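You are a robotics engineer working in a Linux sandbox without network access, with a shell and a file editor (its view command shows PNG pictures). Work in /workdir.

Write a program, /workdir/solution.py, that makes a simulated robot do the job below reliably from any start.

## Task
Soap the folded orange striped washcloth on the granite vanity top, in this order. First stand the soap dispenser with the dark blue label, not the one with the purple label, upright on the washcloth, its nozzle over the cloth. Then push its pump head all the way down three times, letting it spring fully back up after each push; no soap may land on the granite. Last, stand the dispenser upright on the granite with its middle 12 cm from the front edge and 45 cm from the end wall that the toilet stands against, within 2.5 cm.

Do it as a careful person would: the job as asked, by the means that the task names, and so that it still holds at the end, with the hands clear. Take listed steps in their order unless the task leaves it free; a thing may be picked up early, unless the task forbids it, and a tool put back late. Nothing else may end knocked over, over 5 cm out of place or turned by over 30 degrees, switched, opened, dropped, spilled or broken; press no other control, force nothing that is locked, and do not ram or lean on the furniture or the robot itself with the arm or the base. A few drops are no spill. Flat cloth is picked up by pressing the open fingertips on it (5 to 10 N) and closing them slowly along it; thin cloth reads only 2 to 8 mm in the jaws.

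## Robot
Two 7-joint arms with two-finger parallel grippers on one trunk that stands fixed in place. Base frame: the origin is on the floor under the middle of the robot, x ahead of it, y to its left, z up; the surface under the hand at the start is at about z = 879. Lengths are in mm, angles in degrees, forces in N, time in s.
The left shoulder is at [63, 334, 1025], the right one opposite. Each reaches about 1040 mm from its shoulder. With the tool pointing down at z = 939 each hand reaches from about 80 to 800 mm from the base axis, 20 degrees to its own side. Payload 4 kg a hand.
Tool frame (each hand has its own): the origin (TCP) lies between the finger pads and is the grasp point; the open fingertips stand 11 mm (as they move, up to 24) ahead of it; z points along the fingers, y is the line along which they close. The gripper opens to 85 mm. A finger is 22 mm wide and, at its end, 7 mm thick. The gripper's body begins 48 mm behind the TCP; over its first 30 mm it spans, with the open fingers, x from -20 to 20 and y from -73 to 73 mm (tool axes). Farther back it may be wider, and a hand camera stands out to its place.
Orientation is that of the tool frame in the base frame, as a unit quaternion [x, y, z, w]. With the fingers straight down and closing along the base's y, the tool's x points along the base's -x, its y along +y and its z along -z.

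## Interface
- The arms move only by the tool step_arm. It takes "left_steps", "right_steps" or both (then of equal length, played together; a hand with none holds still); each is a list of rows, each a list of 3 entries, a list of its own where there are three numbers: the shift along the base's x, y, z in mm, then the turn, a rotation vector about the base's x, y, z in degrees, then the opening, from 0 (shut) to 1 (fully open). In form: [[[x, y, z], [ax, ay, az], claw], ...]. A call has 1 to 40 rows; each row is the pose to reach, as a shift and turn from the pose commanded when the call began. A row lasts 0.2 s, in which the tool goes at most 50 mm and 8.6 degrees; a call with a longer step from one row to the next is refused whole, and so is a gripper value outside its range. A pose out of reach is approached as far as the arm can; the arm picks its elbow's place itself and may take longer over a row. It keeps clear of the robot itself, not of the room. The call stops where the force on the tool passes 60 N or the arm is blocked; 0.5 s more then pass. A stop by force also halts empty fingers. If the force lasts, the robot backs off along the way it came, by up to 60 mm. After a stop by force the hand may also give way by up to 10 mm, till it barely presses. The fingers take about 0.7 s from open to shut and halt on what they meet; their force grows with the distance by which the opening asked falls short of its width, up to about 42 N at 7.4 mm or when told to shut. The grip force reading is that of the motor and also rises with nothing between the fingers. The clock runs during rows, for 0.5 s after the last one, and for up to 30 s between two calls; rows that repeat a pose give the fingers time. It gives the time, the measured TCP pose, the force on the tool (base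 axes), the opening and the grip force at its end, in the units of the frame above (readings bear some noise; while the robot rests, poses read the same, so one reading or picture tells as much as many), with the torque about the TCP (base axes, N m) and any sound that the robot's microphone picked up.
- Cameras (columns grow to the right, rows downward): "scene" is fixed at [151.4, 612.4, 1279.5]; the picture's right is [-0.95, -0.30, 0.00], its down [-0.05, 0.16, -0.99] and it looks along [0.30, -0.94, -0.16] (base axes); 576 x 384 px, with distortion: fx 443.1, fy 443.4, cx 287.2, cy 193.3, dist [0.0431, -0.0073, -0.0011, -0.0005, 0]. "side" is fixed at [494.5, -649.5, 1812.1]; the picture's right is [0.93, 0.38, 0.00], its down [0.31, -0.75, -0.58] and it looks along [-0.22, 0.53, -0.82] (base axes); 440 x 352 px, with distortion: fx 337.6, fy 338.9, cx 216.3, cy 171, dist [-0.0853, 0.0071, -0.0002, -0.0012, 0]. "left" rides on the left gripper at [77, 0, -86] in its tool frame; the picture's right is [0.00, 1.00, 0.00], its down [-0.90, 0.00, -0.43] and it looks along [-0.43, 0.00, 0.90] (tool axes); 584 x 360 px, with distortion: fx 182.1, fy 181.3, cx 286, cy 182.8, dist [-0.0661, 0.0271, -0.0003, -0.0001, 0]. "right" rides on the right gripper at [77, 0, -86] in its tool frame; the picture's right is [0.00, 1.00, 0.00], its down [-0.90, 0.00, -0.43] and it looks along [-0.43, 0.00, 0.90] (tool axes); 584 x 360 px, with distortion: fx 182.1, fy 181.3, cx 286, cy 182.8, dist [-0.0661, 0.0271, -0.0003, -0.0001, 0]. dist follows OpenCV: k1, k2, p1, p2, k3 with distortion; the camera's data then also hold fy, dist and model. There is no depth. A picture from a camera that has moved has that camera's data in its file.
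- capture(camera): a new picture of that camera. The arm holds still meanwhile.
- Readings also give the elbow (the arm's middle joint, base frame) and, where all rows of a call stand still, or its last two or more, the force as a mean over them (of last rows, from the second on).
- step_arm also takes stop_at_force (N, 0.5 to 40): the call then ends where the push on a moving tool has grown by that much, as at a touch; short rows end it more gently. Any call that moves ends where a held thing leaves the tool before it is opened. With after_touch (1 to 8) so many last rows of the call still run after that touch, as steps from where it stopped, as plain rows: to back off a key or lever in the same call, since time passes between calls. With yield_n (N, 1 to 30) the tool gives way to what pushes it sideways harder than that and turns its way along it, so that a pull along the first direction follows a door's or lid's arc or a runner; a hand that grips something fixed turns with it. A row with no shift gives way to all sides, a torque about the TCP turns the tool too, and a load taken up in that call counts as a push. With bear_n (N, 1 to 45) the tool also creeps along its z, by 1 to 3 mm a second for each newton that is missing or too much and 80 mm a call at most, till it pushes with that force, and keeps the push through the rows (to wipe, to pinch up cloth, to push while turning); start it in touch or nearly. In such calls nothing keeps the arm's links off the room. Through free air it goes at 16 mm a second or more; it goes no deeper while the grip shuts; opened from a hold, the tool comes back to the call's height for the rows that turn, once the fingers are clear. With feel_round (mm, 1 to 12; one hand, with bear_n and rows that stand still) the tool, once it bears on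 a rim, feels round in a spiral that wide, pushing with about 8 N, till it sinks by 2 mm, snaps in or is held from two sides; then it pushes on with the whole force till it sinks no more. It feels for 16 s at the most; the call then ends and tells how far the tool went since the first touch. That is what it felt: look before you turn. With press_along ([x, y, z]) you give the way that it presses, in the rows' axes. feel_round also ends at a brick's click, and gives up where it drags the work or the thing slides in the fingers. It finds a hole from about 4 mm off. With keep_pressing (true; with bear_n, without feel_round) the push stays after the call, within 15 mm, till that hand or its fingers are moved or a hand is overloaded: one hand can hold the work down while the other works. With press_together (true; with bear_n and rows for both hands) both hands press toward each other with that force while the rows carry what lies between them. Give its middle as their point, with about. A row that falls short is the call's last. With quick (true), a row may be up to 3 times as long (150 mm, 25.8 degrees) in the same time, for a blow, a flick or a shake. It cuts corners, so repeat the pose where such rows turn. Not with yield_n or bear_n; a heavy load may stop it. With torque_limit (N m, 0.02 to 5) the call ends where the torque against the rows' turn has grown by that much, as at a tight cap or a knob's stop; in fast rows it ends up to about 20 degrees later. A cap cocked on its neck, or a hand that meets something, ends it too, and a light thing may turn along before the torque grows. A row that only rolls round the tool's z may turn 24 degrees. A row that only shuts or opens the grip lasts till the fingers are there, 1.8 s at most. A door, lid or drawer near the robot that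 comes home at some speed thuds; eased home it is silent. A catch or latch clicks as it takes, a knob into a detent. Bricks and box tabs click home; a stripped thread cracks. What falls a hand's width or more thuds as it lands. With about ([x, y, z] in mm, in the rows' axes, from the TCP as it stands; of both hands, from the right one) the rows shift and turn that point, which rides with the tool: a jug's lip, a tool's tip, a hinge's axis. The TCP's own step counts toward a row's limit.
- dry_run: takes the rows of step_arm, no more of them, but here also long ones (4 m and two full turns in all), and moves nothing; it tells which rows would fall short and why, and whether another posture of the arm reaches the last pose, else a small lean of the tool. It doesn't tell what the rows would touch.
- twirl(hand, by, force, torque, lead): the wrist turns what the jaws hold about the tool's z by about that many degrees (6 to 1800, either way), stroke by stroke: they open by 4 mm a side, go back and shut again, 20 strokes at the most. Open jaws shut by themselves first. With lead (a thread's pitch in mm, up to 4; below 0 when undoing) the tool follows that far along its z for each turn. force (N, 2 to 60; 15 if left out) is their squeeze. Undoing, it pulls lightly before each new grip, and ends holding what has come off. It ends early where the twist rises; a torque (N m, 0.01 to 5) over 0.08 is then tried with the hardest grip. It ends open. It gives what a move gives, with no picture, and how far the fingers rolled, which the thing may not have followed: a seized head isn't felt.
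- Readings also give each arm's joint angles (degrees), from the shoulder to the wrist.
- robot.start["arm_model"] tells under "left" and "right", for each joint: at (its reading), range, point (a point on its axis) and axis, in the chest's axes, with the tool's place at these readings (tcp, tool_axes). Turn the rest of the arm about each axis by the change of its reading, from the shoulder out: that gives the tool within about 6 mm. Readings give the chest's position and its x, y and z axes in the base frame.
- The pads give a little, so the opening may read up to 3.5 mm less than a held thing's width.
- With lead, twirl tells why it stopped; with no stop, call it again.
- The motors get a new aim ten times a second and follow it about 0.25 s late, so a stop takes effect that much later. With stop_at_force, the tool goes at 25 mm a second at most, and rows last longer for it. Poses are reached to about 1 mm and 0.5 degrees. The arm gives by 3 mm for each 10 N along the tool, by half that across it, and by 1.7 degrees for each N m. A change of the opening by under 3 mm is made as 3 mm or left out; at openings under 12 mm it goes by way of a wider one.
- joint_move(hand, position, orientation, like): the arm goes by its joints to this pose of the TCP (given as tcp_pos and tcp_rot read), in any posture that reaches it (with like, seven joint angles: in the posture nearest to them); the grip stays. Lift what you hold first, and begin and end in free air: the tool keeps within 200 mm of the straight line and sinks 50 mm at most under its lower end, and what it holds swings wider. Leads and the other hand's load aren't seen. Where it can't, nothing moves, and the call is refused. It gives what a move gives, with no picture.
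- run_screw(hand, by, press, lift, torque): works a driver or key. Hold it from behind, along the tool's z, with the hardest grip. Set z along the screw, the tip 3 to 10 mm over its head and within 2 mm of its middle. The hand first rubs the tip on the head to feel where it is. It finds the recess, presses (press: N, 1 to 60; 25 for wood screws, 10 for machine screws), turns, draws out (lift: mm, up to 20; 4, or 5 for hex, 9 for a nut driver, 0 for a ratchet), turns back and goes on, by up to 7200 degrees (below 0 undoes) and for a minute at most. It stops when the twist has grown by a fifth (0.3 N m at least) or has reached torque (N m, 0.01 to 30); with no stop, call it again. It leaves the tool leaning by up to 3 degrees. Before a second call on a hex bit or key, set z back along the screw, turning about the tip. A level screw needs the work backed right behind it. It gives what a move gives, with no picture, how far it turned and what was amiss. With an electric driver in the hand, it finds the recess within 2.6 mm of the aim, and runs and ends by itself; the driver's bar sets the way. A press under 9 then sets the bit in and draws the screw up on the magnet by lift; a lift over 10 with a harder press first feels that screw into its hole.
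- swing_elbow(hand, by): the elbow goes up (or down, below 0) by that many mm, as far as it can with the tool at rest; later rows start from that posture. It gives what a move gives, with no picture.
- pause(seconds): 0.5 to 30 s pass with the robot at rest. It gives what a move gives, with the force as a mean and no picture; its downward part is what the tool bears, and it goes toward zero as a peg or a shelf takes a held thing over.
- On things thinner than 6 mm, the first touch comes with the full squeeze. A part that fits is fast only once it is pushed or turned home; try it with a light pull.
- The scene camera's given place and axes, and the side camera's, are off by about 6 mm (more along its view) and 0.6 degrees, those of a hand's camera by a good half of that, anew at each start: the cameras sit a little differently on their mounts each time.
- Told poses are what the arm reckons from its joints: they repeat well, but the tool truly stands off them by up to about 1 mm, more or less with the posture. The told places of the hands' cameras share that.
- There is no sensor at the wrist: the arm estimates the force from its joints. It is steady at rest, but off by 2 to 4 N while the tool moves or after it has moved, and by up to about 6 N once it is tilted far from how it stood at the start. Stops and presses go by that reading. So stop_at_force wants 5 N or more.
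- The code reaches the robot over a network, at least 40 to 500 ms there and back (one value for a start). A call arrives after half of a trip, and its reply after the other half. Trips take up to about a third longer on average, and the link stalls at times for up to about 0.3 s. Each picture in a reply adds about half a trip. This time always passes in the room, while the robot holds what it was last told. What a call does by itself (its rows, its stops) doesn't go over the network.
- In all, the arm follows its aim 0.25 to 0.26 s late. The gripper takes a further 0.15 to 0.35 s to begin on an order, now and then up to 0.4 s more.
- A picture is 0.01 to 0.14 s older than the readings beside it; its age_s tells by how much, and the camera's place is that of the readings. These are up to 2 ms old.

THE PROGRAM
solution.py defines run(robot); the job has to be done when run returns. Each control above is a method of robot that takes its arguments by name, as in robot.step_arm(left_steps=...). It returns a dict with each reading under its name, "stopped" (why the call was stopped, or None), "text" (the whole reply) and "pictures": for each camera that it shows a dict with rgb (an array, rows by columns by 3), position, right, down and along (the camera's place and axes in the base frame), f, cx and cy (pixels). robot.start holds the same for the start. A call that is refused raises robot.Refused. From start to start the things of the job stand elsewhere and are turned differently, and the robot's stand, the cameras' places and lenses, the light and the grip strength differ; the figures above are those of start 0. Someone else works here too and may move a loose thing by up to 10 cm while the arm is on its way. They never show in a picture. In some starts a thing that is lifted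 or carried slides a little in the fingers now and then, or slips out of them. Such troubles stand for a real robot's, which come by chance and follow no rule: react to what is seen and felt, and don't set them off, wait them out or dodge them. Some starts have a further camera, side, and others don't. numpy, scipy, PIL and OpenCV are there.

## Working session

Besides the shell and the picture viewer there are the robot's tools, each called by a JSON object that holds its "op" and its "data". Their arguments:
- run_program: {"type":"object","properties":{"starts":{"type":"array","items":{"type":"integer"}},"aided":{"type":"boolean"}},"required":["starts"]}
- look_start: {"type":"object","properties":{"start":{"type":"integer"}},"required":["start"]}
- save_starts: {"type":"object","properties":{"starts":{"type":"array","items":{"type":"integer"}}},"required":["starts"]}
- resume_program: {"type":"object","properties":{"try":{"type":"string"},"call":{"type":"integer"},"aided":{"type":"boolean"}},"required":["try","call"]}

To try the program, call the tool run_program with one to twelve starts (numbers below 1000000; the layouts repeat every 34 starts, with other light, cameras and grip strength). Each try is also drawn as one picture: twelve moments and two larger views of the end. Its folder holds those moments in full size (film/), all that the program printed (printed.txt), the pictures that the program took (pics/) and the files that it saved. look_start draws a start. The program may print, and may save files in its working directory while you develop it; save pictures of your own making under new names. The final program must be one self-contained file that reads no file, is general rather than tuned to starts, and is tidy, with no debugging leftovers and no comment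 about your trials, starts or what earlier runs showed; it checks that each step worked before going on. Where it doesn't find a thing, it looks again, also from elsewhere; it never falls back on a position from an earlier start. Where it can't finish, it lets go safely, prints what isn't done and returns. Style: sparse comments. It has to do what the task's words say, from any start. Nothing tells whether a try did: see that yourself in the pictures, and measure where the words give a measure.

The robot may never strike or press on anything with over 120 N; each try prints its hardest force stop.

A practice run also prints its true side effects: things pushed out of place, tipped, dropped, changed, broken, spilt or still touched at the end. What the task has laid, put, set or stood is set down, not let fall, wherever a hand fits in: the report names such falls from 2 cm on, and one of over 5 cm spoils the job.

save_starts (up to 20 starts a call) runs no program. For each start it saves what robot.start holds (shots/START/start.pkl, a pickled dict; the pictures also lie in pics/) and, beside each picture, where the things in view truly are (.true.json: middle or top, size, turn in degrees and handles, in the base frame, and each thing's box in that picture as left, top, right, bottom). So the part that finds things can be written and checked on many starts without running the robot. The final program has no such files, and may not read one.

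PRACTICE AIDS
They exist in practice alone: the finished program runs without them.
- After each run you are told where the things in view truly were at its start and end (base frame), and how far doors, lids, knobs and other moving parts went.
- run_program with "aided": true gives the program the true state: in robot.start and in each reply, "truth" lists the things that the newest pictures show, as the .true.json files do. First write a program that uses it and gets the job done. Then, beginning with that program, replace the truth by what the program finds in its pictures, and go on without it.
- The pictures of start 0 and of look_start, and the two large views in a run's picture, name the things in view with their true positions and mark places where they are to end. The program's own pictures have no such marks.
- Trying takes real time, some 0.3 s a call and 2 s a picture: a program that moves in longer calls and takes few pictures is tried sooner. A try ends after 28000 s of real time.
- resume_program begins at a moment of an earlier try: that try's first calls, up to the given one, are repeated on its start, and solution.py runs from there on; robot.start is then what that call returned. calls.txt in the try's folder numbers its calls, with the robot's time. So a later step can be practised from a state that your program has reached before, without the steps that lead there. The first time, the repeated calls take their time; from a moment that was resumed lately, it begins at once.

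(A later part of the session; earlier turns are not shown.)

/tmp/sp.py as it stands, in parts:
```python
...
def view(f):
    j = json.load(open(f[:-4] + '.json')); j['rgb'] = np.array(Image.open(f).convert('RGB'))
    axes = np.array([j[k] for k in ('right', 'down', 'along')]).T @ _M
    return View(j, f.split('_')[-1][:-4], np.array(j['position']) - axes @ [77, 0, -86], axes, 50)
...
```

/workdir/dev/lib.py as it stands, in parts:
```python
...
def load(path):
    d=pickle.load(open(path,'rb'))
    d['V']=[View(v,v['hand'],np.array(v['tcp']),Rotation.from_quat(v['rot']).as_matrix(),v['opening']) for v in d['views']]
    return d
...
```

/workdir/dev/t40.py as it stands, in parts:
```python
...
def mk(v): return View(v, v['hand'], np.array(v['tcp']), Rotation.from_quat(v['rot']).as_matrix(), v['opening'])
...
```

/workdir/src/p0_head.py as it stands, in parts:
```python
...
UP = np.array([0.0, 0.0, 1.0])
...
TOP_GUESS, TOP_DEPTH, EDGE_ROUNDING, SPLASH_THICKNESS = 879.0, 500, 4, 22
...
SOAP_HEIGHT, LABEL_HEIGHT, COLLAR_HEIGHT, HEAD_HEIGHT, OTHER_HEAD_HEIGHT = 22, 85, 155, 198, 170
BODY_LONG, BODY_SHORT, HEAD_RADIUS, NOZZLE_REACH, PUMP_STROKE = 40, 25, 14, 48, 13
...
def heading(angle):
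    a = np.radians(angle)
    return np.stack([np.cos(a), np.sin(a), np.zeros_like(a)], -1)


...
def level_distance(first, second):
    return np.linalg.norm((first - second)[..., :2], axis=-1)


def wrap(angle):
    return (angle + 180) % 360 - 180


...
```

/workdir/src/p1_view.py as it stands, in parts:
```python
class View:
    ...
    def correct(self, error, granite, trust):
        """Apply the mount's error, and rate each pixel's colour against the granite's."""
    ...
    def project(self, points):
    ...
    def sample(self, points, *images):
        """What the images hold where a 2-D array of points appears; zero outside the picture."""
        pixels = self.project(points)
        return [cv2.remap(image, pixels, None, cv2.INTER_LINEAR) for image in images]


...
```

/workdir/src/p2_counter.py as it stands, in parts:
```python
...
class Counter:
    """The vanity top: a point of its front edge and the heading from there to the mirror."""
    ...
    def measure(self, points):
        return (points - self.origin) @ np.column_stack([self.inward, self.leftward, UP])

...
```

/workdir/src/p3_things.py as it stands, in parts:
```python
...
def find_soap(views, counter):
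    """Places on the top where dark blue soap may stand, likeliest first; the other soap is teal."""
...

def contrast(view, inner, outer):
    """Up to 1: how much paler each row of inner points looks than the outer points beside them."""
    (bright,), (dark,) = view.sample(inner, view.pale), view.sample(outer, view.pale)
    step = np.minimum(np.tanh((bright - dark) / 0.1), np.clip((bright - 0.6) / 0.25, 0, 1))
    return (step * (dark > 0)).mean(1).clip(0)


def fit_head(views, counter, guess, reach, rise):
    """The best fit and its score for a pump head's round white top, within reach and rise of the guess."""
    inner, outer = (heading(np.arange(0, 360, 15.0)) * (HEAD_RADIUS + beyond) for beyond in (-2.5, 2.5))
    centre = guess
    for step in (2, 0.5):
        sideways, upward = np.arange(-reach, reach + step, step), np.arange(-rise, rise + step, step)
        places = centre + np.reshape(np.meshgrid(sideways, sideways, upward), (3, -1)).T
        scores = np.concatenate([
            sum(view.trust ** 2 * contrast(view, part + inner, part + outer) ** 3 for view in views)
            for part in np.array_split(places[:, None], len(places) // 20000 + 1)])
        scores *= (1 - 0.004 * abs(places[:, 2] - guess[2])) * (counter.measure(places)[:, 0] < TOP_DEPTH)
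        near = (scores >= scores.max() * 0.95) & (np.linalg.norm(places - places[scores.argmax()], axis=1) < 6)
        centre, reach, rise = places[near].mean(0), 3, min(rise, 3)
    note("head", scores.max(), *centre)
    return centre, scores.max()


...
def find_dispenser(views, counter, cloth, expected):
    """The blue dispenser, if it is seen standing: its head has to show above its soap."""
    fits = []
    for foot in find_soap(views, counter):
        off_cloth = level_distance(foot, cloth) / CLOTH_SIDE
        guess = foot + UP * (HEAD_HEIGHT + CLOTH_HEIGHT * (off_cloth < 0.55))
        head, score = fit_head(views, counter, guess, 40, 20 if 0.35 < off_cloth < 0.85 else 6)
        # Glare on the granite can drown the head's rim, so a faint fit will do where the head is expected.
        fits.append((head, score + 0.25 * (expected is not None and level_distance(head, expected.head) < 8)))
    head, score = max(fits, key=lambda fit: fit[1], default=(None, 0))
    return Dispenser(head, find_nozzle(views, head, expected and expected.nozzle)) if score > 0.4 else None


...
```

View /workdir/pics/a.png

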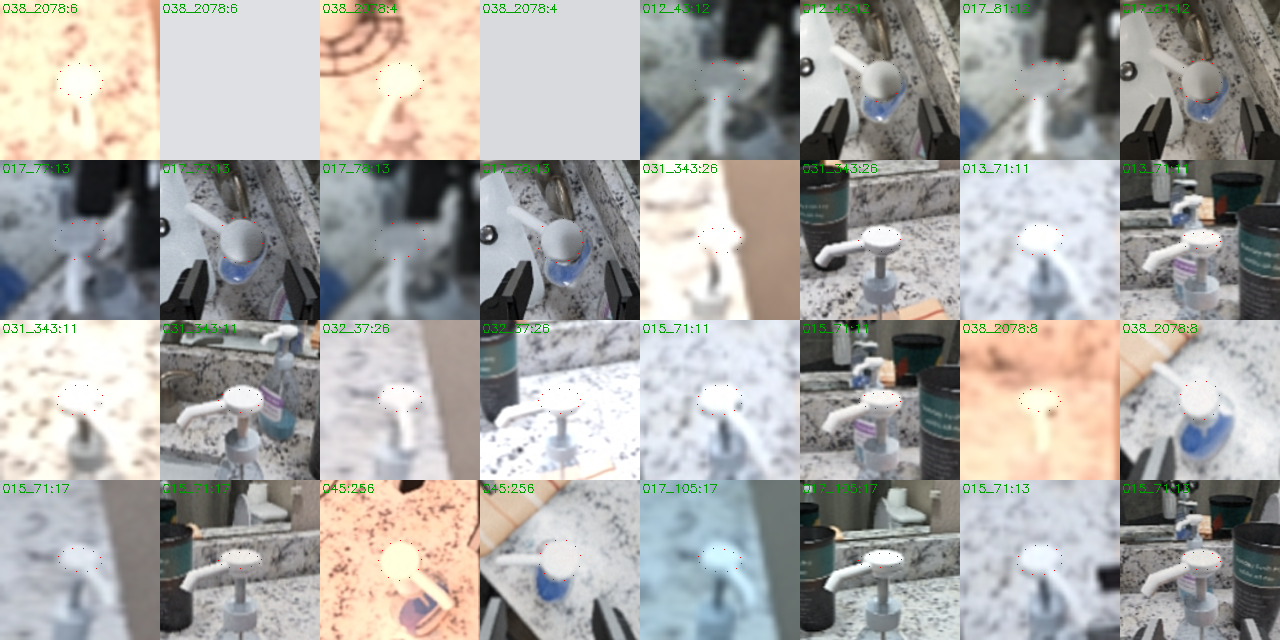

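```bash
cd /workdir && cat > dev/t41.py <<'E'
exec(open('/workdir/dev/t40.py').read().split("if __name__")[0])
from multiprocessing import Pool
cases = [c for c in pickle.load(open('/tmp/heads.pkl', 'rb')) if c['name'] not in ('038_2078:6', '038_2078:4')]
def views_of(c):
    V = [mk(v) for v in c['raw']]
    for v in V: v.correct(*c['cameras'][v.hand])
    return V
rim = heading(np.arange(0, 360, 15.0))
def feats(k):
    c = cases[k]; V = views_of(c); C = Counter(*c['counter'])
    s = np.arange(-46, 47, 2.); places = c['head'] + np.reshape(np.meshgrid(s, s, [-4, 0, 4]), (3, -1)).T
    ok = C.measure(places)[:, 0] < TOP_DEPTH
    places = places[ok]; d = level_distance(places, c['head']); P = places[:, None]
    out = {}; same = d < 0
    for v in V:
        same |= np.linalg.norm(v.project(places) - v.project(c['head']), axis=1) * np.linalg.norm(v.position - c['head']) / 182 < 10
        b, k_, core, c2 = (v.sample(P + rim * r, v.pale)[0] for r in (11.5, 16.5, 8, 5))
        lit = np.clip((b - 0.6) / 0.25, 0, 1)
        def con(w): return (np.minimum(np.tanh((b - k_) / w), lit) * (k_ > 0)).mean(1).clip(0)
        rough = abs(core - c2).mean(1, keepdims=True)
        g = cv2.GaussianBlur(v.pale, (0, 0), 0.8); lap = abs(g - cv2.GaussianBlur(v.pale, (0, 0), 2))
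        r2 = v.sample(P + rim[::2] * 6, lap)[0].mean(1, keepdims=True)
        dd = core - c2; dd = dd - (dd @ rim[:, :2]) @ rim[:, :2].T / 12; r3 = abs(dd).mean(1, keepdims=True)
        variants = dict(old=con(0.1) ** 3)
        for nm, r in (('rough', rough), ('lap', 2 * r2), ('flat', r3)):
          for w0, kk, t in ((0.04, 2, 9), (0.04, 4, 9), (0.02, 4, 9), (0.04, 2, 0.03), (0.05, 0, 0.02), (0.05, 0, 0.035), (0.07, 0, 0.025)):
            variants[f'{nm}{w0}/{kk}/{t}'] = con(w0 + kk * r) ** 3 / (1 + (r[:, 0] / t) ** 2)
        for n, x in variants.items(): out[n] = out.get(n, 0) + v.trust ** 2 * x
    return {n: (x[d < 6].max(), x[(d > 14) & ~same].max(), places[d < 6][x[d < 6].argmax()][2] - c['head'][2]) for n, x in out.items()}
if __name__ == '__main__':
    R = Pool(2).map(feats, range(len(cases))); pickle.dump(R, open('/tmp/R.pkl', 'wb'))
    for n in R[0]:
        a = np.array([r[n] for r in R]); ratio = a[:, 0] / (a[:, 1] + 0.02)
        print(f'{n:18s} true', np.percentile(a[:, 0], [0, 1, 3, 10, 50]), 'false', np.percentile(a[:, 1], [50, 95, 100]), 'ratio', np.sort(ratio)[:6], np.percentile(ratio, 10).round(1))
E
time python3 dev/t41.py
```

```text
old                true [0.09 0.3  0.34 0.62 1.36] false [0.35 0.74 0.94] ratio [0.56 0.65 0.66 0.69 0.69 0.72] 1.6
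rough0.04/2/9      true [0.15 0.42 0.56 0.81 1.6 ] false [0.31 0.67 0.8 ] ratio [0.75 0.82 0.98 1.05 1.09 1.32] 2.2
rough0.04/4/9      true [0.15 0.31 0.47 0.71 1.51] false [0.21 0.52 0.73] ratio [0.69 1.04 1.14 1.31 1.33 1.41] 2.7
rough0.02/4/9      true [0.19 0.34 0.56 0.88 1.61] false [0.27 0.58 0.77] ratio [0.72 1.05 1.09 1.36 1.37 1.54] 2.6
rough0.04/2/0.03   true [0.08 0.2  0.43 0.71 1.44] false [0.22 0.45 0.66] ratio [0.33 0.57 1.2  1.33 1.39 1.43] 3.0
rough0.05/0/0.02   true [0.05 0.17 0.35 0.67 1.31] false [0.22 0.44 0.64] ratio [0.22 0.32 0.76 0.91 1.05 1.06] 2.9
rough0.05/0/0.035  true [0.12 0.26 0.49 0.7  1.5 ] false [0.3  0.55 0.76] ratio [0.44 0.46 0.93 1.14 1.22 1.3 ] 2.5
rough0.07/0/0.025  true [0.07 0.19 0.35 0.58 1.3 ] false [0.19 0.39 0.59] ratio [0.35 0.48 1.25 1.3  1.32 1.36] 3.0
lap0.04/2/9        true [0.08 0.24 0.35 0.57 1.05] false [0.25 0.5  0.82] ratio [0.73 0.79 0.86 0.88 0.89 0.93] 1.7
lap0.04/4/9        true [0.06 0.14 0.19 0.35 0.87] false [0.15 0.39 0.64] ratio [0.7  0.75 0.82 0.82 1.01 1.04] 1.8
lap0.02/4/9        true [0.07 0.18 0.23 0.38 0.91] false [0.18 0.44 0.7 ] ratio [0.81 0.84 0.85 0.9  0.9  0.94] 1.8
lap0.04/2/0.03     true [0.04 0.05 0.06 0.1  0.81] false [0.12 0.32 0.6 ] ratio [0.33 0.43 0.52 0.54 0.57 0.57] 0.9
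lap0.05/0/0.02     true [0.04 0.04 0.05 0.07 0.79] false [0.13 0.3  0.55] ratio [0.25 0.27 0.3  0.34 0.36 0.36] 0.6
lap0.05/0/0.035    true [0.09 0.11 0.14 0.2  0.89] false [0.21 0.42 0.74] ratio [0.45 0.48 0.53 0.57 0.59 0.64] 1.0
lap0.07/0/0.025    true [0.05 0.06 0.07 0.11 0.79] false [0.12 0.29 0.56] ratio [0.43 0.46 0.49 0.54 0.55 0.58] 1.0
flat0.04/2/9       true [0.15 0.44 0.56 0.81 1.61] false [0.34 0.7  0.83] ratio [0.79 0.8  0.85 0.87 1.01 1.22] 2.2
flat0.04/4/9       true [0.15 0.35 0.5  0.71 1.53] false [0.25 0.56 0.78] ratio [0.87 0.95 1.01 1.12 1.14 1.39] 2.5
flat0.02/4/9       true [0.19 0.4  0.61 0.89 1.63] false [0.31 0.65 0.83] ratio [0.86 0.9  0.97 1.   1.2  1.46] 2.4
flat0.04/2/0.03    true [0.14 0.21 0.44 0.72 1.48] false [0.26 0.51 0.75] ratio [0.57 0.59 0.96 1.06 1.36 1.46] 2.8
flat0.05/0/0.02    true [0.1  0.19 0.4  0.68 1.39] false [0.25 0.45 0.72] ratio [0.36 0.37 0.68 0.84 1.04 1.19] 2.8
flat0.05/0/0.035   true [0.14 0.31 0.5  0.71 1.53] false [0.33 0.59 0.81] ratio [0.52 0.61 0.9  1.09 1.25 1.43] 2.4
flat0.07/0/0.025   true [0.11 0.2  0.38 0.6  1.36] false [0.22 0.42 0.65] ratio [0.58 0.58 1.1  1.15 1.49 1.53] 2.7
real	0m29.666s
user	0m37.368s
sys	0m18.798s
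```

```bash
cd /workdir && cp -r src /tmp/src_v4 && python3 - <<'E'
import re
p='src/p3_things.py'; s=open(p).read()
s=s.replace('''def contrast(view, inner, outer):
    """Up to 1: how much paler each row of inner points looks than the outer points beside them."""
    (bright,), (dark,) = view.sample(inner, view.pale), view.sample(outer, view.pale)
    step = np.minimum(np.tanh((bright - dark) / 0.1), np.clip((bright - 0.6) / 0.25, 0, 1))
    return (step * (dark > 0)).mean(1).clip(0)

''','''def contrast(view, inner, outer, scale=0.1):
    """Up to 1: how much paler each row of inner points looks than the outer points beside them."""
    (bright,), (dark,) = view.sample(inner, view.pale), view.sample(outer, view.pale)
    step = np.minimum(np.tanh((bright - dark) / scale), np.clip((bright - 0.6) / 0.25, 0, 1))
    return (step * (dark > 0)).mean(1).clip(0)


def disc_shows(view, places):
    """Up to 1: how clearly a pale disc of the head's size shows; the smoother it is, the fainter its rim may be."""
    rim, places = heading(np.arange(0, 360, 15.0)), places[:, None]
    (core,), (middle,) = (view.sample(places + rim[::2] * radius, view.pale) for radius in (5, 8))
    scale = 0.03 + 4 * abs(core - middle).mean(1, keepdims=True)
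    return contrast(view, places + rim * (HEAD_RADIUS - 2.5), places + rim * (HEAD_RADIUS + 2.5), scale)

''')
s=s.replace('''    inner, outer = (heading(np.arange(0, 360, 15.0)) * (HEAD_RADIUS + beyond) for beyond in (-2.5, 2.5))
    centre = guess
''','''    centre = guess
''')
s=s.replace('''        scores = np.concatenate([
            sum(view.trust ** 2 * contrast(view, part + inner, part + outer) ** 3 for view in views)
            for part in np.array_split(places[:, None], len(places) // 20000 + 1)])
''','''        scores = np.concatenate([sum(view.trust ** 2 * disc_shows(view, part) ** 3 for view in views)
                                 for part in np.array_split(places, len(places) // 20000 + 1)])
''')
s=s.replace("fit_head(views, counter, guess, 40, 20 if 0.35 < off_cloth < 0.85 else 6)","fit_head(views, counter, guess, 40, 6 if off_cloth < 0.35 else 20 if off_cloth < 0.85 else 0)")
open(p,'w').write(s)
E
cat > dev/t43.py <<'E'
"""find_dispenser on all collected pairs; argument: source folder"""
exec(open('/workdir/dev/t41.py').read().split("def feats")[0])
for f in sorted(glob.glob(sys.argv[1] + '/p*.py')): exec(open(f).read())
def one(k):
    c = cases[k]; V = views_of(c); C = Counter(*c['counter']); NOTES.clear(); t = time.process_time()
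    d = find_dispenser(V, C, c['cloth'], None); t = time.process_time() - t
    sc = max([n[1] for n in NOTES if n[0] == 'head'], default=0)
    soap = find_soap(V, C); sd = level_distance(soap, c['head']).min(initial=999)
    on = level_distance(c['cloth'], c['head']) < 80
    if d is None: return [np.nan, np.nan, np.nan, sc, sd, on, t, c['head'][2]]
    return [level_distance(d.head, c['head']), d.head[2] - c['head'][2], 0 if c['nozzle'] is None else abs(wrap(d.nozzle - c['nozzle'])), sc, sd, on, t, c['head'][2]]
a = np.array(Pool(2).map(one, range(len(cases))))
for on in (0, 1):
    b = a[a[:, 5] == on]; print('on cloth' if on else 'granite', len(b), 'xy', np.nanpercentile(b[:, 0], [50, 90, 99]), 'z', np.nanpercentile(b[:, 1], [1, 10, 50, 90, 99]), 'noz', np.nanpercentile(b[:, 2], [90, 99]), 'soap', np.percentile(b[:, 4], [50, 90, 99]), 'cpu', b[:, 6].mean().round(2), 'true z', np.percentile(b[:, 7], [0, 10, 50, 90, 100]))
for c, r in zip(cases, a):
    if not (r[0] < 5 and r[2] < 10): print(c['name'], r[:6])
E
python3 dev/t43.py /tmp/src_v4; echo; python3 dev/t43.py src
```

```text
granite 189 xy [ 1.87  3.47 61.6 ] z [-5.14 -1.02  1.27  2.88  4.36] noz [  4. 105.] soap [15.21 19.9  22.62] cpu 0.13 true z [1077. 1077. 1077. 1077. 1077.]
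on cloth 79 xy [1.33 2.44 2.97] z [-0.78  0.32  1.94  2.95  3.88] noz [2.   3.22] soap [ 8.28 20.81 30.54] cpu 0.15 true z [1095. 1095. 1095. 1095. 1095.]
012_start43:12 [61.94 -5.16 53.    0.9  19.23  0.  ]
012_start43:18 [62.43 -5.16 63.    0.93 22.18  0.  ]
013_start43:12 [60.26 -2.27 63.    0.93 22.01  0.  ]
017_start77:13 [  nan   nan   nan  0.33 21.58  0.  ]
017_start78:13 [61.51 -0.09 59.    0.84 20.15  0.  ]
017_start78:19 [60.84  0.81 59.    0.92 20.15  0.  ]
017_start80:12 [61.28  4.37 65.    0.88 22.57  0.  ]
017_start81:12 [58.02  1.04 55.    0.87 19.9   0.  ]
028_start37:9 [  nan   nan   nan  0.33 18.54  0.  ]
028_start37:11 [  nan   nan   nan  0.36 15.34  0.  ]
031_start37:9 [  nan   nan   nan  0.32 18.66  0.  ]
031_start37:11 [  nan   nan   nan  0.35 18.66  0.  ]
032_start37:9 [  nan   nan   nan  0.29 18.55  0.  ]
032_start37:11 [  nan   nan   nan  0.39 15.31  0.  ]
038_2078:8 [  nan   nan   nan  0.31 15.89  0.  ]
038_2078:2 [  nan   nan   nan  0.09 22.97  0.  ]
045:171 [  3.61  -3.   108.     0.79  13.52   0.  ]
045:231 [ 37.27  -0.96 105.     0.5   17.34   0.  ]
045:236 [ 37.82  -4.19 105.     0.54  20.29   0.  ]
045:243 [ 37.63  -5.13 105.     0.55  18.84   0.  ]
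045:249 [ 36.8   -0.71 105.     0.47  18.84   0.  ]
045:256 [  nan   nan   nan  0.33 10.65  0.  ]
045:288 [ 5.11 -4.45  3.    0.86  7.83  0.  ]

granite 189 xy [ 2.12  3.32 12.9 ] z [-0.55 -0.19  0.74  1.56  2.43] noz [ 4.  55.3] soap [15.21 19.9  22.62] cpu 0.03 true z [1077. 1077. 1077. 1077. 1077.]
on cloth 79 xy [1.45 2.53 3.49] z [-0.66  0.51  2.    3.21  4.2 ] noz [2. 4.] soap [ 8.28 20.81 30.54] cpu 0.22 true z [1095. 1095. 1095. 1095. 1095.]
012_start43:12 [59.83  0.07 55.    0.5  19.23  0.  ]
017_start77:13 [  nan   nan   nan  0.16 21.58  0.  ]
017_start78:13 [  nan   nan   nan  0.39 20.15  0.  ]
017_start81:12 [58.99  0.74 57.    0.56 19.9   0.  ]
038_2078:2 [  nan   nan   nan  0.17 22.97  0.  ]
045:171 [  1.95  -0.02 108.     1.03  13.52   0.  ]
```

```bash
cd /workdir && python3 - <<'E'
p='src/p3_things.py'; s=open(p).read()
s=s.replace('''        places = centre + np.reshape(np.meshgrid(sideways, sideways, upward), (3, -1)).T
''','''        places = centre + np.reshape(np.meshgrid(sideways, sideways, upward), (3, -1)).T
        places = places[level_distance(places, centre) < reach + step]
''')
s=s.replace("fit_head(views, counter, guess, 40, 6","fit_head(views, counter, guess, 34, 6")
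open(p,'w').write(s)
E
python3 dev/t43.py src
cat > dev/t44.py <<'E'
exec(open('/workdir/dev/t41.py').read().split("def feats")[0])
def nozzle(views, head, mode):
    angles = np.arange(0, 360, 2.0)
    out, side = heading(angles)[:, None], heading(angles + 90)[:, None]
    bar = head - UP + out * np.arange(19, 43, 3)[:, None]
    band = head - UP * (HEAD_HEIGHT - LABEL_HEIGHT) + out * (BODY_SHORT - 2) + side * np.arange(-18, 19, 6)[:, None]
    scores = 0
    for view in views:
        scale = 0.1 if mode is None else mode[0] + mode[1] * abs(np.diff(view.sample(bar, view.pale)[0])).mean(1, keepdims=True)
        flanks = [contrast(view, bar + sign * side * 1.5, bar + sign * side * 7.5, scale) for sign in (-1, 1)]
        label = view.sample(band, view.blue)[0].mean(1) * (out[:, 0] @ (view.position - head) > 0)
        scores = scores + view.trust ** 2 * np.minimum(*flanks) ** 2 + 0.1 * label
    return angles, ndimage.gaussian_filter1d(scores, 1, mode="wrap")
modes = [None, (0.03, 4), (0.03, 8), (0.05, 4), (0.02, 6), (0.05, 8)]
def one(k):
    c = cases[k]; V = views_of(c); d = find_dispenser(V, Counter(*c['counter']), c['cloth'], None)
    if d is None or c['nozzle'] is None or level_distance(d.head, c['head']) > 8: return None
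    r = []
    for m in modes:
        a, s = nozzle(V, d.head, m); e = abs(wrap(a - c['nozzle']))
        r.append([e[s.argmax()], s[e < 12].max() - s[e > 30].max()])
    return r
a = np.array([r for r in Pool(2).map(one, range(len(cases))) if r])
for i, m in enumerate(modes): print(m, np.percentile(a[:, i, 0], [50, 90, 99, 100]), np.sort(a[:, i, 1])[:8], np.percentile(a[:, i, 1], [10, 50]))
E
python3 dev/t44.py
```

```text
granite 189 xy [2.12 3.23 4.38] z [-0.55 -0.19  0.74  1.56  2.43] noz [3. 6.] soap [15.21 19.9  22.62] cpu 0.02 true z [1077. 1077. 1077. 1077. 1077.]
on cloth 79 xy [1.45 2.53 3.49] z [-0.66  0.51  2.    3.22  4.2 ] noz [2. 4.] soap [ 8.28 20.81 30.54] cpu 0.14 true z [1095. 1095. 1095. 1095. 1095.]
012_start43:12 [  nan   nan   nan  0.25 19.23  0.  ]
017_start77:13 [  nan   nan   nan  0.16 21.58  0.  ]
017_start78:13 [  nan   nan   nan  0.36 20.15  0.  ]
038_2078:2 [  nan   nan   nan  0.17 22.97  0.  ]
045:171 [  1.95  -0.02 108.     1.03  13.52   0.  ]
None [  1.   3.   6. 108.] [-0.24  0.01  0.01  0.02  0.26  0.27  0.28  0.28] [0.56 1.27]
(0.03, 4) [  1.   3.   5. 110.] [-0.09  0.21  0.23  0.41  0.46  0.47  0.5   0.52] [0.75 1.44]
(0.03, 8) [  1.     3.8    7.38 110.  ] [-0.08  0.15  0.19  0.33  0.34  0.38  0.42  0.43] [0.73 1.33]
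(0.05, 4) [  1.   3.   5. 110.] [-0.14  0.14  0.16  0.36  0.39  0.47  0.5   0.5 ] [0.73 1.39]
(0.02, 6) [  1.   3.   5. 110.] [-0.06  0.23  0.28  0.4   0.45  0.48  0.5   0.5 ] [0.74 1.44]
(0.05, 8) [  1.     3.     7.38 110.  ] [-0.1   0.07  0.14  0.27  0.29  0.31  0.33  0.4 ] [0.68 1.25]
```

```bash
cd /workdir && python3 - <<'E'
p='src/p3_things.py'; s=open(p).read()
a=s.index('def contrast('); b=s.index('def fit_head(')
s=s[:a]+'''def contrast(view, core, inner, outer):
    """Up to 1: how much paler each row of inner points looks than the outer ones, for the grain along its core."""
    (grain,), (bright,), (dark,) = (view.sample(points, view.pale) for points in (core, inner, outer))
    scale = 0.03 + 4 * abs(np.diff(grain)).mean(1, keepdims=True)
    step = np.minimum(np.tanh((bright - dark) / scale), np.clip((bright - 0.6) / 0.25, 0, 1))
    return (step * (dark > 0)).mean(1).clip(0)


'''+s[b:]
s=s.replace('''    centre = guess
''','''    rim, centre = heading(np.arange(0, 360, 15.0)), guess
    rings = rim[::2] * HEAD_RADIUS / 2, rim * (HEAD_RADIUS - 2.5), rim * (HEAD_RADIUS + 2.5)
''')
s=s.replace('''        scores = np.concatenate([sum(view.trust ** 2 * disc_shows(view, part) ** 3 for view in views)
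                                 for part in np.array_split(places, len(places) // 20000 + 1)])
''','''        scores = np.concatenate([
            sum(view.trust ** 2 * contrast(view, *(part + ring for ring in rings)) ** 3 for view in views)
            for part in np.array_split(places[:, None], len(places) // 20000 + 1)])
''')
s=s.replace("contrast(view, bar + sign * side * 1.5,","contrast(view, bar, bar + sign * side * 1.5,")
open(p,'w').write(s)
E
python3 dev/t43.py src; rm -rf /tmp/s2; cp -r src /tmp/s2; sed -i 's/(bright - 0.6) \/ 0.25/(bright - 0.45) \/ 0.3/' /tmp/s2/p3_things.py; python3 dev/t43.py /tmp/s2
cat > dev/t45.py <<'E'
"""true and false scores of fit_head; argument: source folder"""
exec(open('/workdir/dev/t41.py').read().split("def feats")[0])
for f in sorted(glob.glob(sys.argv[1] + '/p*.py')): exec(open(f).read())
def one(k):
    c = cases[k]; V = views_of(c); C = Counter(*c['counter'])
    true = fit_head(V, C, c['head'], 4, 0)[1]; around = fit_head(V, C, c['head'], 100, 0)[1]
    fs = [fit_head(V, C, c['head'] + r * heading(a), 6, 0) for a in range(0, 360, 45) for r in (30, 55, 85)]
    return true, around, *[f[1] for f in fs]
a = np.array(Pool(2).map(one, range(len(cases))))
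print('true', np.percentile(a[:, 0], [0, 1, 3, 10, 50]), 'true/around', np.sort(a[:, 0] / a[:, 1])[:8], 'false', np.percentile(a[:, 2:], [50, 90, 99, 100]), 'max false', np.percentile(a[:, 2:].max(1), [50, 90, 99]))
print('still_there wrongly', (a[:, 2:] > np.maximum(0.15, 0.4 * a[:, 1:2])).mean(), 'missed', (a[:, 0] < np.maximum(0.15, 0.4 * a[:, 1])).sum())
E
for s in /tmp/src_v4 src /tmp/s2; do python3 dev/t45.py $s; done
```

```text
granite 189 xy [2.23 3.38 4.45] z [-0.55 -0.19  0.74  1.56  2.43] noz [3. 5.] soap [15.21 19.9  22.62] cpu 0.02 true z [1077. 1077. 1077. 1077. 1077.]
on cloth 79 xy [1.55 2.56 3.59] z [-0.66  0.46  2.01  3.34  4.25] noz [2. 4.] soap [ 8.28 20.81 30.54] cpu 0.14 true z [1095. 1095. 1095. 1095. 1095.]
012_start43:12 [  nan   nan   nan  0.25 19.23  0.  ]
017_start77:13 [  nan   nan   nan  0.17 21.58  0.  ]
017_start78:13 [  nan   nan   nan  0.17 20.15  0.  ]
017_start78:19 [  nan   nan   nan  0.31 20.15  0.  ]
017_start81:12 [  nan   nan   nan  0.26 19.9   0.  ]
038_2078:8 [ 5.12 -0.02  0.    0.44 15.89  0.  ]
038_2078:2 [  nan   nan   nan  0.16 22.97  0.  ]
045:171 [  1.81  -0.02 108.     1.    13.52   0.  ]
granite 189 xy [2.29 3.42 4.45] z [-0.55 -0.19  0.75  1.56  2.43] noz [3. 5.] soap [15.21 19.9  22.62] cpu 0.02 true z [1077. 1077. 1077. 1077. 1077.]
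on cloth 79 xy [1.55 2.56 3.59] z [-0.66  0.49  2.01  3.34  4.25] noz [2. 4.] soap [ 8.28 20.81 30.54] cpu 0.13 true z [1095. 1095. 1095. 1095. 1095.]
012_start43:12 [  nan   nan   nan  0.28 19.23  0.  ]
017_start77:13 [  nan   nan   nan  0.25 21.58  0.  ]
017_start78:13 [  nan   nan   nan  0.26 20.15  0.  ]
017_start81:12 [  nan   nan   nan  0.31 19.9   0.  ]
038_2078:8 [ 5.12 -0.02  0.    0.44 15.89  0.  ]
038_2078:2 [  nan   nan   nan  0.16 22.97  0.  ]
045:171 [  1.81  -0.02 108.     1.    13.52   0.  ]
true [0.09 0.24 0.32 0.66 1.34] true/around [0.4  0.51 0.53 0.59 0.71 0.75 0.77 0.78] false [0.07 0.24 0.53 0.92] max false [0.36 0.65 0.86]
still_there wrongly 0.017257462686567165 missed 2
true [0.13 0.19 0.5  0.8  1.59] true/around [0.34 0.51 0.52 0.56 0.83 1.   1.   1.  ] false [0.03 0.13 0.31 0.83] max false [0.2  0.42 0.7 ]
still_there wrongly 0.003109452736318408 missed 1
true [0.14 0.27 0.56 0.8  1.59] true/around [0.29 0.45 0.5  0.67 0.83 0.84 0.86 1.  ] false [0.03 0.14 0.35 0.83] max false [0.22 0.44 0.7 ]
still_there wrongly 0.003109452736318408 missed 1
```

```bash
cd /workdir && sed -i 's/(bright - 0.6) \/ 0.25/(bright - 0.5) \/ 0.25/' src/p3_things.py && python3 - <<'E'
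import glob,re
import numpy as np
rows=[]
for f in sorted(glob.glob('runs/0[1-4]*/log.txt')):
    cur=None
    for l in open(f):
        m=re.search(r'step_arm (\w+) .* o=([\d.]+)/([\d.]+)',l)
        if not m:
            if l.startswith('!! slide') and cur: cur['ev'].append(l[9:].strip())
            if l.startswith(('> let_go','> stroke')): cur=None
            continue
        o,g=float(m[2]),float(m[3])
        if cur is None and 20<o<34 and g>15: cur=dict(f=f[5:-8],h=m[1],o=[o],ev=[]); rows.append(cur)
        elif cur and m[1]==cur['h'] and o<40: cur['o'].append(o)
w=np.array([r['o'][0] for r in rows]); print(len(rows),'first',np.percentile(w,[0,5,50,95,100]))
low=np.array([min(r['o']) for r in rows]); print('min',np.percentile(low,[0,5,10,50,95,100]))
for r in rows:
    if r['o'][0]-min(r['o'])>0.9 or min(r['o'])<25.5: print(r['f'],r['h'],[k for k,_ in __import__('itertools').groupby(r['o'])][:8],r['ev'][:3])
E
grep -h "slid .* true" runs/0[23]*/log.txt | awk '{print $2, $6}' | python3 -c "
import sys,numpy as np
a=np.array([l.split() for l in sys.stdin],float); e=a[:,0]-a[:,1].clip(0); print(len(a),np.percentile(e,[0,1,10,50,90,99,100]), (a[a[:,1]<6,0]>10).sum(), a[(a[:,0]>12)|(a[:,1]>12)].tolist()[:40])"
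```

```text
131 first [26.2 26.4 26.7 27.6 30.7]
min [ 0.   22.95 26.3  26.5  27.15 30.1 ]
019_start207 right [26.7, 24.8, 7.9] ['[-14.0, 36.0, -18.0, 9.0, 22.0]', '[10.0, -38.0, 1.0, 5.0, -13.0]']
020_start207 right [26.7, 31.7, 7.6] []
021_start207 right [26.7, 31.7, 23.1] []
022_start103 right [26.7, 30.7, 0.0] []
023_start207 right [26.7, 31.4, 22.8] []
024_start207 right [26.7, 31.7, 23.8, 7.6, 0.0] ['[4.0, -34.0, 3.0, 0.0, -12.0]']
025_start207 right [26.7, 26.4, 31.4, 24.1] ['[-0.0, -2.0, -5.0, 4.0, -1.0]']
026_start207 right [26.7, 31.7, 16.5, 15.8, 15.5, 8.2, 0.0] ['[-1.0, -0.0, -0.0, -360.0, 0.0]']
027_start207 right [26.7, 31.4, 15.5, 15.2, 14.9, 14.5, 13.9] ['[-0.0, 0.0, 0.0, 3.0, 0.0]']
044_start2078 right [30.7, 27.2] ['[-4.0, 4.0, -2.0, 4.0, 6.0]']
045_start2078 right [29.1, 27.2] ['[-4.0, 3.0, -0.0, 1.0, 5.0]']
045_start2078 right [28.5, 26.9] ['[-3.0, 4.0, -1.0, 3.0, 3.0]']
045_start2078 right [28.8, 26.9] ['[-0.0, -1.0, -1.0, 4.0, 2.0]']
627 [-2.5   -1.974 -0.64   1.    19.    43.    43.   ] 72 [[19.0, -19.0], [19.0, -19.0], [19.0, -19.0], [18.0, -18.0], [19.0, -19.0], [19.0, -19.0], [25.0, -25.0], [25.0, -25.0], [24.0, -24.0], [25.0, -25.0], [28.0, -28.0], [25.0, -25.0], [27.0, -27.0], [28.0, -28.0], [26.0, -26.0], [26.0, -26.0], [27.0, -27.0], [26.0, -26.0], [28.0, -28.0], [28.0, -28.0], [43.0, -43.0], [43.0, -43.0], [43.0, -43.0], [43.0, -43.0], [43.0, -43.0], [43.0, -43.0], [43.0, -43.0], [31.0, -31.0], [32.0, -32.0], [32.0, -32.0], [31.0, -31.0], [31.0, -31.0], [30.0, -30.0], [31.0, -31.0], [43.0, -43.0], [43.0, -43.0], [43.0, -43.0], [43.0, -43.0], [43.0, -43.0], [43.0, -43.0]]
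```

```bash
cd /workdir && grep -c "slid .* true -[1-9][0-9]" runs/0[23]*/log.txt | grep -v ':0'; grep -h "slid .* true" runs/028*/log.txt runs/03*/log.txt | awk '{print $2, $6}' | python3 -c "
import sys,numpy as np
a=np.array([l.split() for l in sys.stdin],float); e=a[:,0]-a[:,1].clip(0); print(len(a),np.percentile(e,[0,1,10,50,90,99,100]), (a[a[:,1]<6,0]>10).sum(), a[(a[:,0]>9)|(a[:,1]>9)].tolist()[:40])"; sed -n 1,60p runs/044_start2078/log.txt | cut -c1-170 | grep -v "cloth\|soap 0\|capture"
```

```text
478 [-2.5   -2.023 -0.83   0.4    4.    10.23  38.   ] 5 [[37.0, -37.0], [36.0, -36.0], [38.0, -38.0], [11.0, -11.0], [10.0, -10.0], [12.0, -12.0], [10.0, 2.6]]
> map_top [] 
   top 878.57 {'left': ([-1.51, 7.17, -3.89, -0.21, -0.08, 0.15], [201, 153, 129], np.float64(1.0)), 'right': ([-2.22, 0.36, -5.8, 0.17, -0.15, -0.17], [175, 177, 178], n
> map_top [] 
   top 878.56 {'left': ([-1.45, 7.13, -3.89, -0.21, -0.08, 0.15], [201, 153, 129], np.float64(1.0)), 'right': ([-2.23, 0.38, -5.78, 0.16, -0.15, -0.18], [175, 177, 178], 
   wall 2.44 0.54 -727.52
   head 1.19 682.38 176.27 1078.32
   nozzle 126.00 1.37 0.34
   head 2.59 690.53 76.68 1048.56
   nozzle 144.00 3.01 0.49
> check_hold ['right'] 
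   slid 40 0.79 12
> set_down ['right'] 
2 step_arm right t=61.7 p=[684.5, 165.6, 1075.1] F=[-1.4, -0.3, 1.0] o=26.4/45.0 q=[33, 44, -4, 50, -8, 48, 18] : the force on the tool changed by as mu
   rel 6.60 3.66 -111.10 166.47 5.00
> let_go ['right'] 
3 step_arm right t=63.2 p=[684.1, 165.2, 1074.1] F=[-1.0, -0.5, -2.3] o=49.9/0.1 q=[33, 44, -4, 50, -8, 48, 18] 
   released [681.0, 175.0, 963.0] -149.00 3
4 step_arm right t=65.2 p=[646.6, 121.6, 1143.1] F=[-1.1, -0.9, -2.2] o=49.9/0.1 q=[31, 34, -5, 55, -8, 53, 18] 
!! moved blue soap bottle [-6.0, -1.0, -1.0] yaw -149.0>-157.0 tilt 2
> locate [[688.0, 169.0, 914.0]] 
   head 1.01 675.23 170.86 1077.55
   nozzle 112.00 1.44 0.23
> choose_grasp [[336.0, -71.0, 897.0]] {'skip': 0}
> watch ['left', [675.0, 171.0, 880.0], [336.0, -71.0, 897.0]] 
8 step_arm left t=67.6 p=[355.2, 309.3, 1238.1] F=[-0.3, 1.2, -0.4] o=50.4/0.0 q=[-14, -10, 22, 96, -41, 96, 92] 
   grasp right 59.54 40 63.91
> pick ['right', 60.0, 40] 
10 step_arm right t=68.9 p=[643.0, 117.6, 1110.7] F=[-0.6, -1.3, -0.9] o=49.9/0.0 q=[24, 36, -13, 59, -13, 50, 33] 
> locate [[675.0, 171.0, 880.0]] 
   head 0.99 676.68 172.03 1077.80
   nozzle 116.00 1.77 0.16
13 step_arm right t=71.8 p=[674.3, 166.8, 1040.1] F=[-1.4, -1.8, -1.4] o=49.9/0.1 q=[28, 46, -12, 53, -12, 47, 32] 
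14 step_arm right t=73.5 p=[674.7, 166.8, 1041.3] F=[-1.9, -0.5, -0.6] o=26.9/45.1 q=[28, 46, -12, 52, -12, 47, 32] 
   rel 5.65 0.65 -79.30 143.40 2.00
> carry ['right', [680.0, 165.0, 880.0], 60.0, 40] 
15 step_arm right t=75.1 p=[677.5, 160.1, 1082.3] F=[-1.3, -0.1, -4.5] o=26.9/44.7 q=[28, 45, -11, 47, -11, 53, 30] 
> check_hold ['right'] 
   slid 0 0.43 0 true 0.2
> carry ['right', [608.0, 131.0, 880.0], 60.0, 40] 
17 step_arm right t=76.8 p=[640.9, 143.3, 1084.1] F=[0.3, -0.3, -2.4] o=26.9/44.8 q=[26, 38, -12, 60, -12, 47, 32] 
> check_hold ['right'] 
   slid 2 0.58 -1 true 1.0
19 step_arm right t=78.6 p=[605.1, 126.7, 1085.4] F=[-1.1, -1.3, -3.3] o=26.9/44.7 q=[25, 32, -14, 69, -13, 44, 32] 
> check_hold ['right'] 
```

```bash
cd /workdir && grep -E "slid (3[678]|1[012]) " runs/028*/log.txt runs/03*/log.txt | head; grep -n -B14 -A12 "o=30.7" runs/044_start2078/log.txt | cut -c1-150 | grep -v "cloth 1\|soap 0\|capture" | head -40
```

```text
runs/028_start37/log.txt:   slid 37 0.41 0 -1 -37 true 1.4
runs/028_start37/log.txt:   slid 36 0.43 0 -2 -36 true 1.7
runs/028_start37/log.txt:   slid 38 0.46 1 -1 -38 true 1.2
runs/031_start275/log.txt:   slid 11 0.83 3 1 -11 true 9.4
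runs/031_start275/log.txt:   slid 10 0.80 2 0 -10 true 9.1
runs/031_start275/log.txt:   slid 12 0.82 2 -1 -12 true 10.9
runs/039_start2044/log.txt:   slid 10 0.51 1 true 2.6
263-123 step_arm left t=204.9 p=[344.7, 12.3, 1238.9] F=[-1.0, 1.6, -0.7] o=50.4/0.0 q=[11, -1, -7, 89, -43, 79, 75] 
264-   grasp right 51.85 40 47.38
265-> pick ['right', 52.0, 40] 
266-125 step_arm right t=206.2 p=[299.9, -326.3, 1103.0] F=[-0.5, -2.2, -0.5] o=50.4/0.2 q=[5, -23, 38, 123, -27, 72, 90] 
267-> locate [[339.0, -277.0, 873.0]] 
273-   head 0.69 341.16 -278.24 1070.71
274-   nozzle 96.00 1.15 0.25
276-128 step_arm right t=209.3 p=[337.9, -282.9, 1033.3] F=[-1.9, -1.3, -2.5] o=50.4/0.0 q=[11, -15, 37, 134, -38, 55, 99] 
277:129 step_arm right t=211.3 p=[338.5, -282.8, 1035.5] F=[-2.9, -0.4, 3.3] o=30.7/45.0 q=[11, -15, 37, 134, -38, 55, 99] 
278-   rel 0.49 2.29 -74.50 137.18 0.00
279-> carry ['right', [341.0, -278.0, 873.0], 52.0, 40] 
280-130 step_arm right t=212.9 p=[337.0, -282.6, 1081.9] F=[-1.2, 0.3, -3.4] o=27.2/45.4 q=[9, -19, 31, 126, -33, 62, 87] 
281-!! slide [-4.0, 4.0, -2.0, 4.0, 6.0]
282-> check_hold ['right'] 
284-   slid 1 0.66 -1
285-> set_down ['right'] 
286-132 step_arm right t=217.3 p=[337.8, -282.6, 1040.6] F=[0.7, 0.1, -0.2] o=27.2/44.7 q=[10, -16, 35, 133, -37, 56, 96] : the force on the tool chan
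287-> let_go ['right'] 
288-133 step_arm right t=218.6 p=[337.7, -282.5, 1040.6] F=[0.5, 0.0, -0.6] o=49.9/0.2 q=[10, -16, 35, 133, -37, 56, 96] 
289-   released [324.0, -282.0, 962.0] -168.00 1
```

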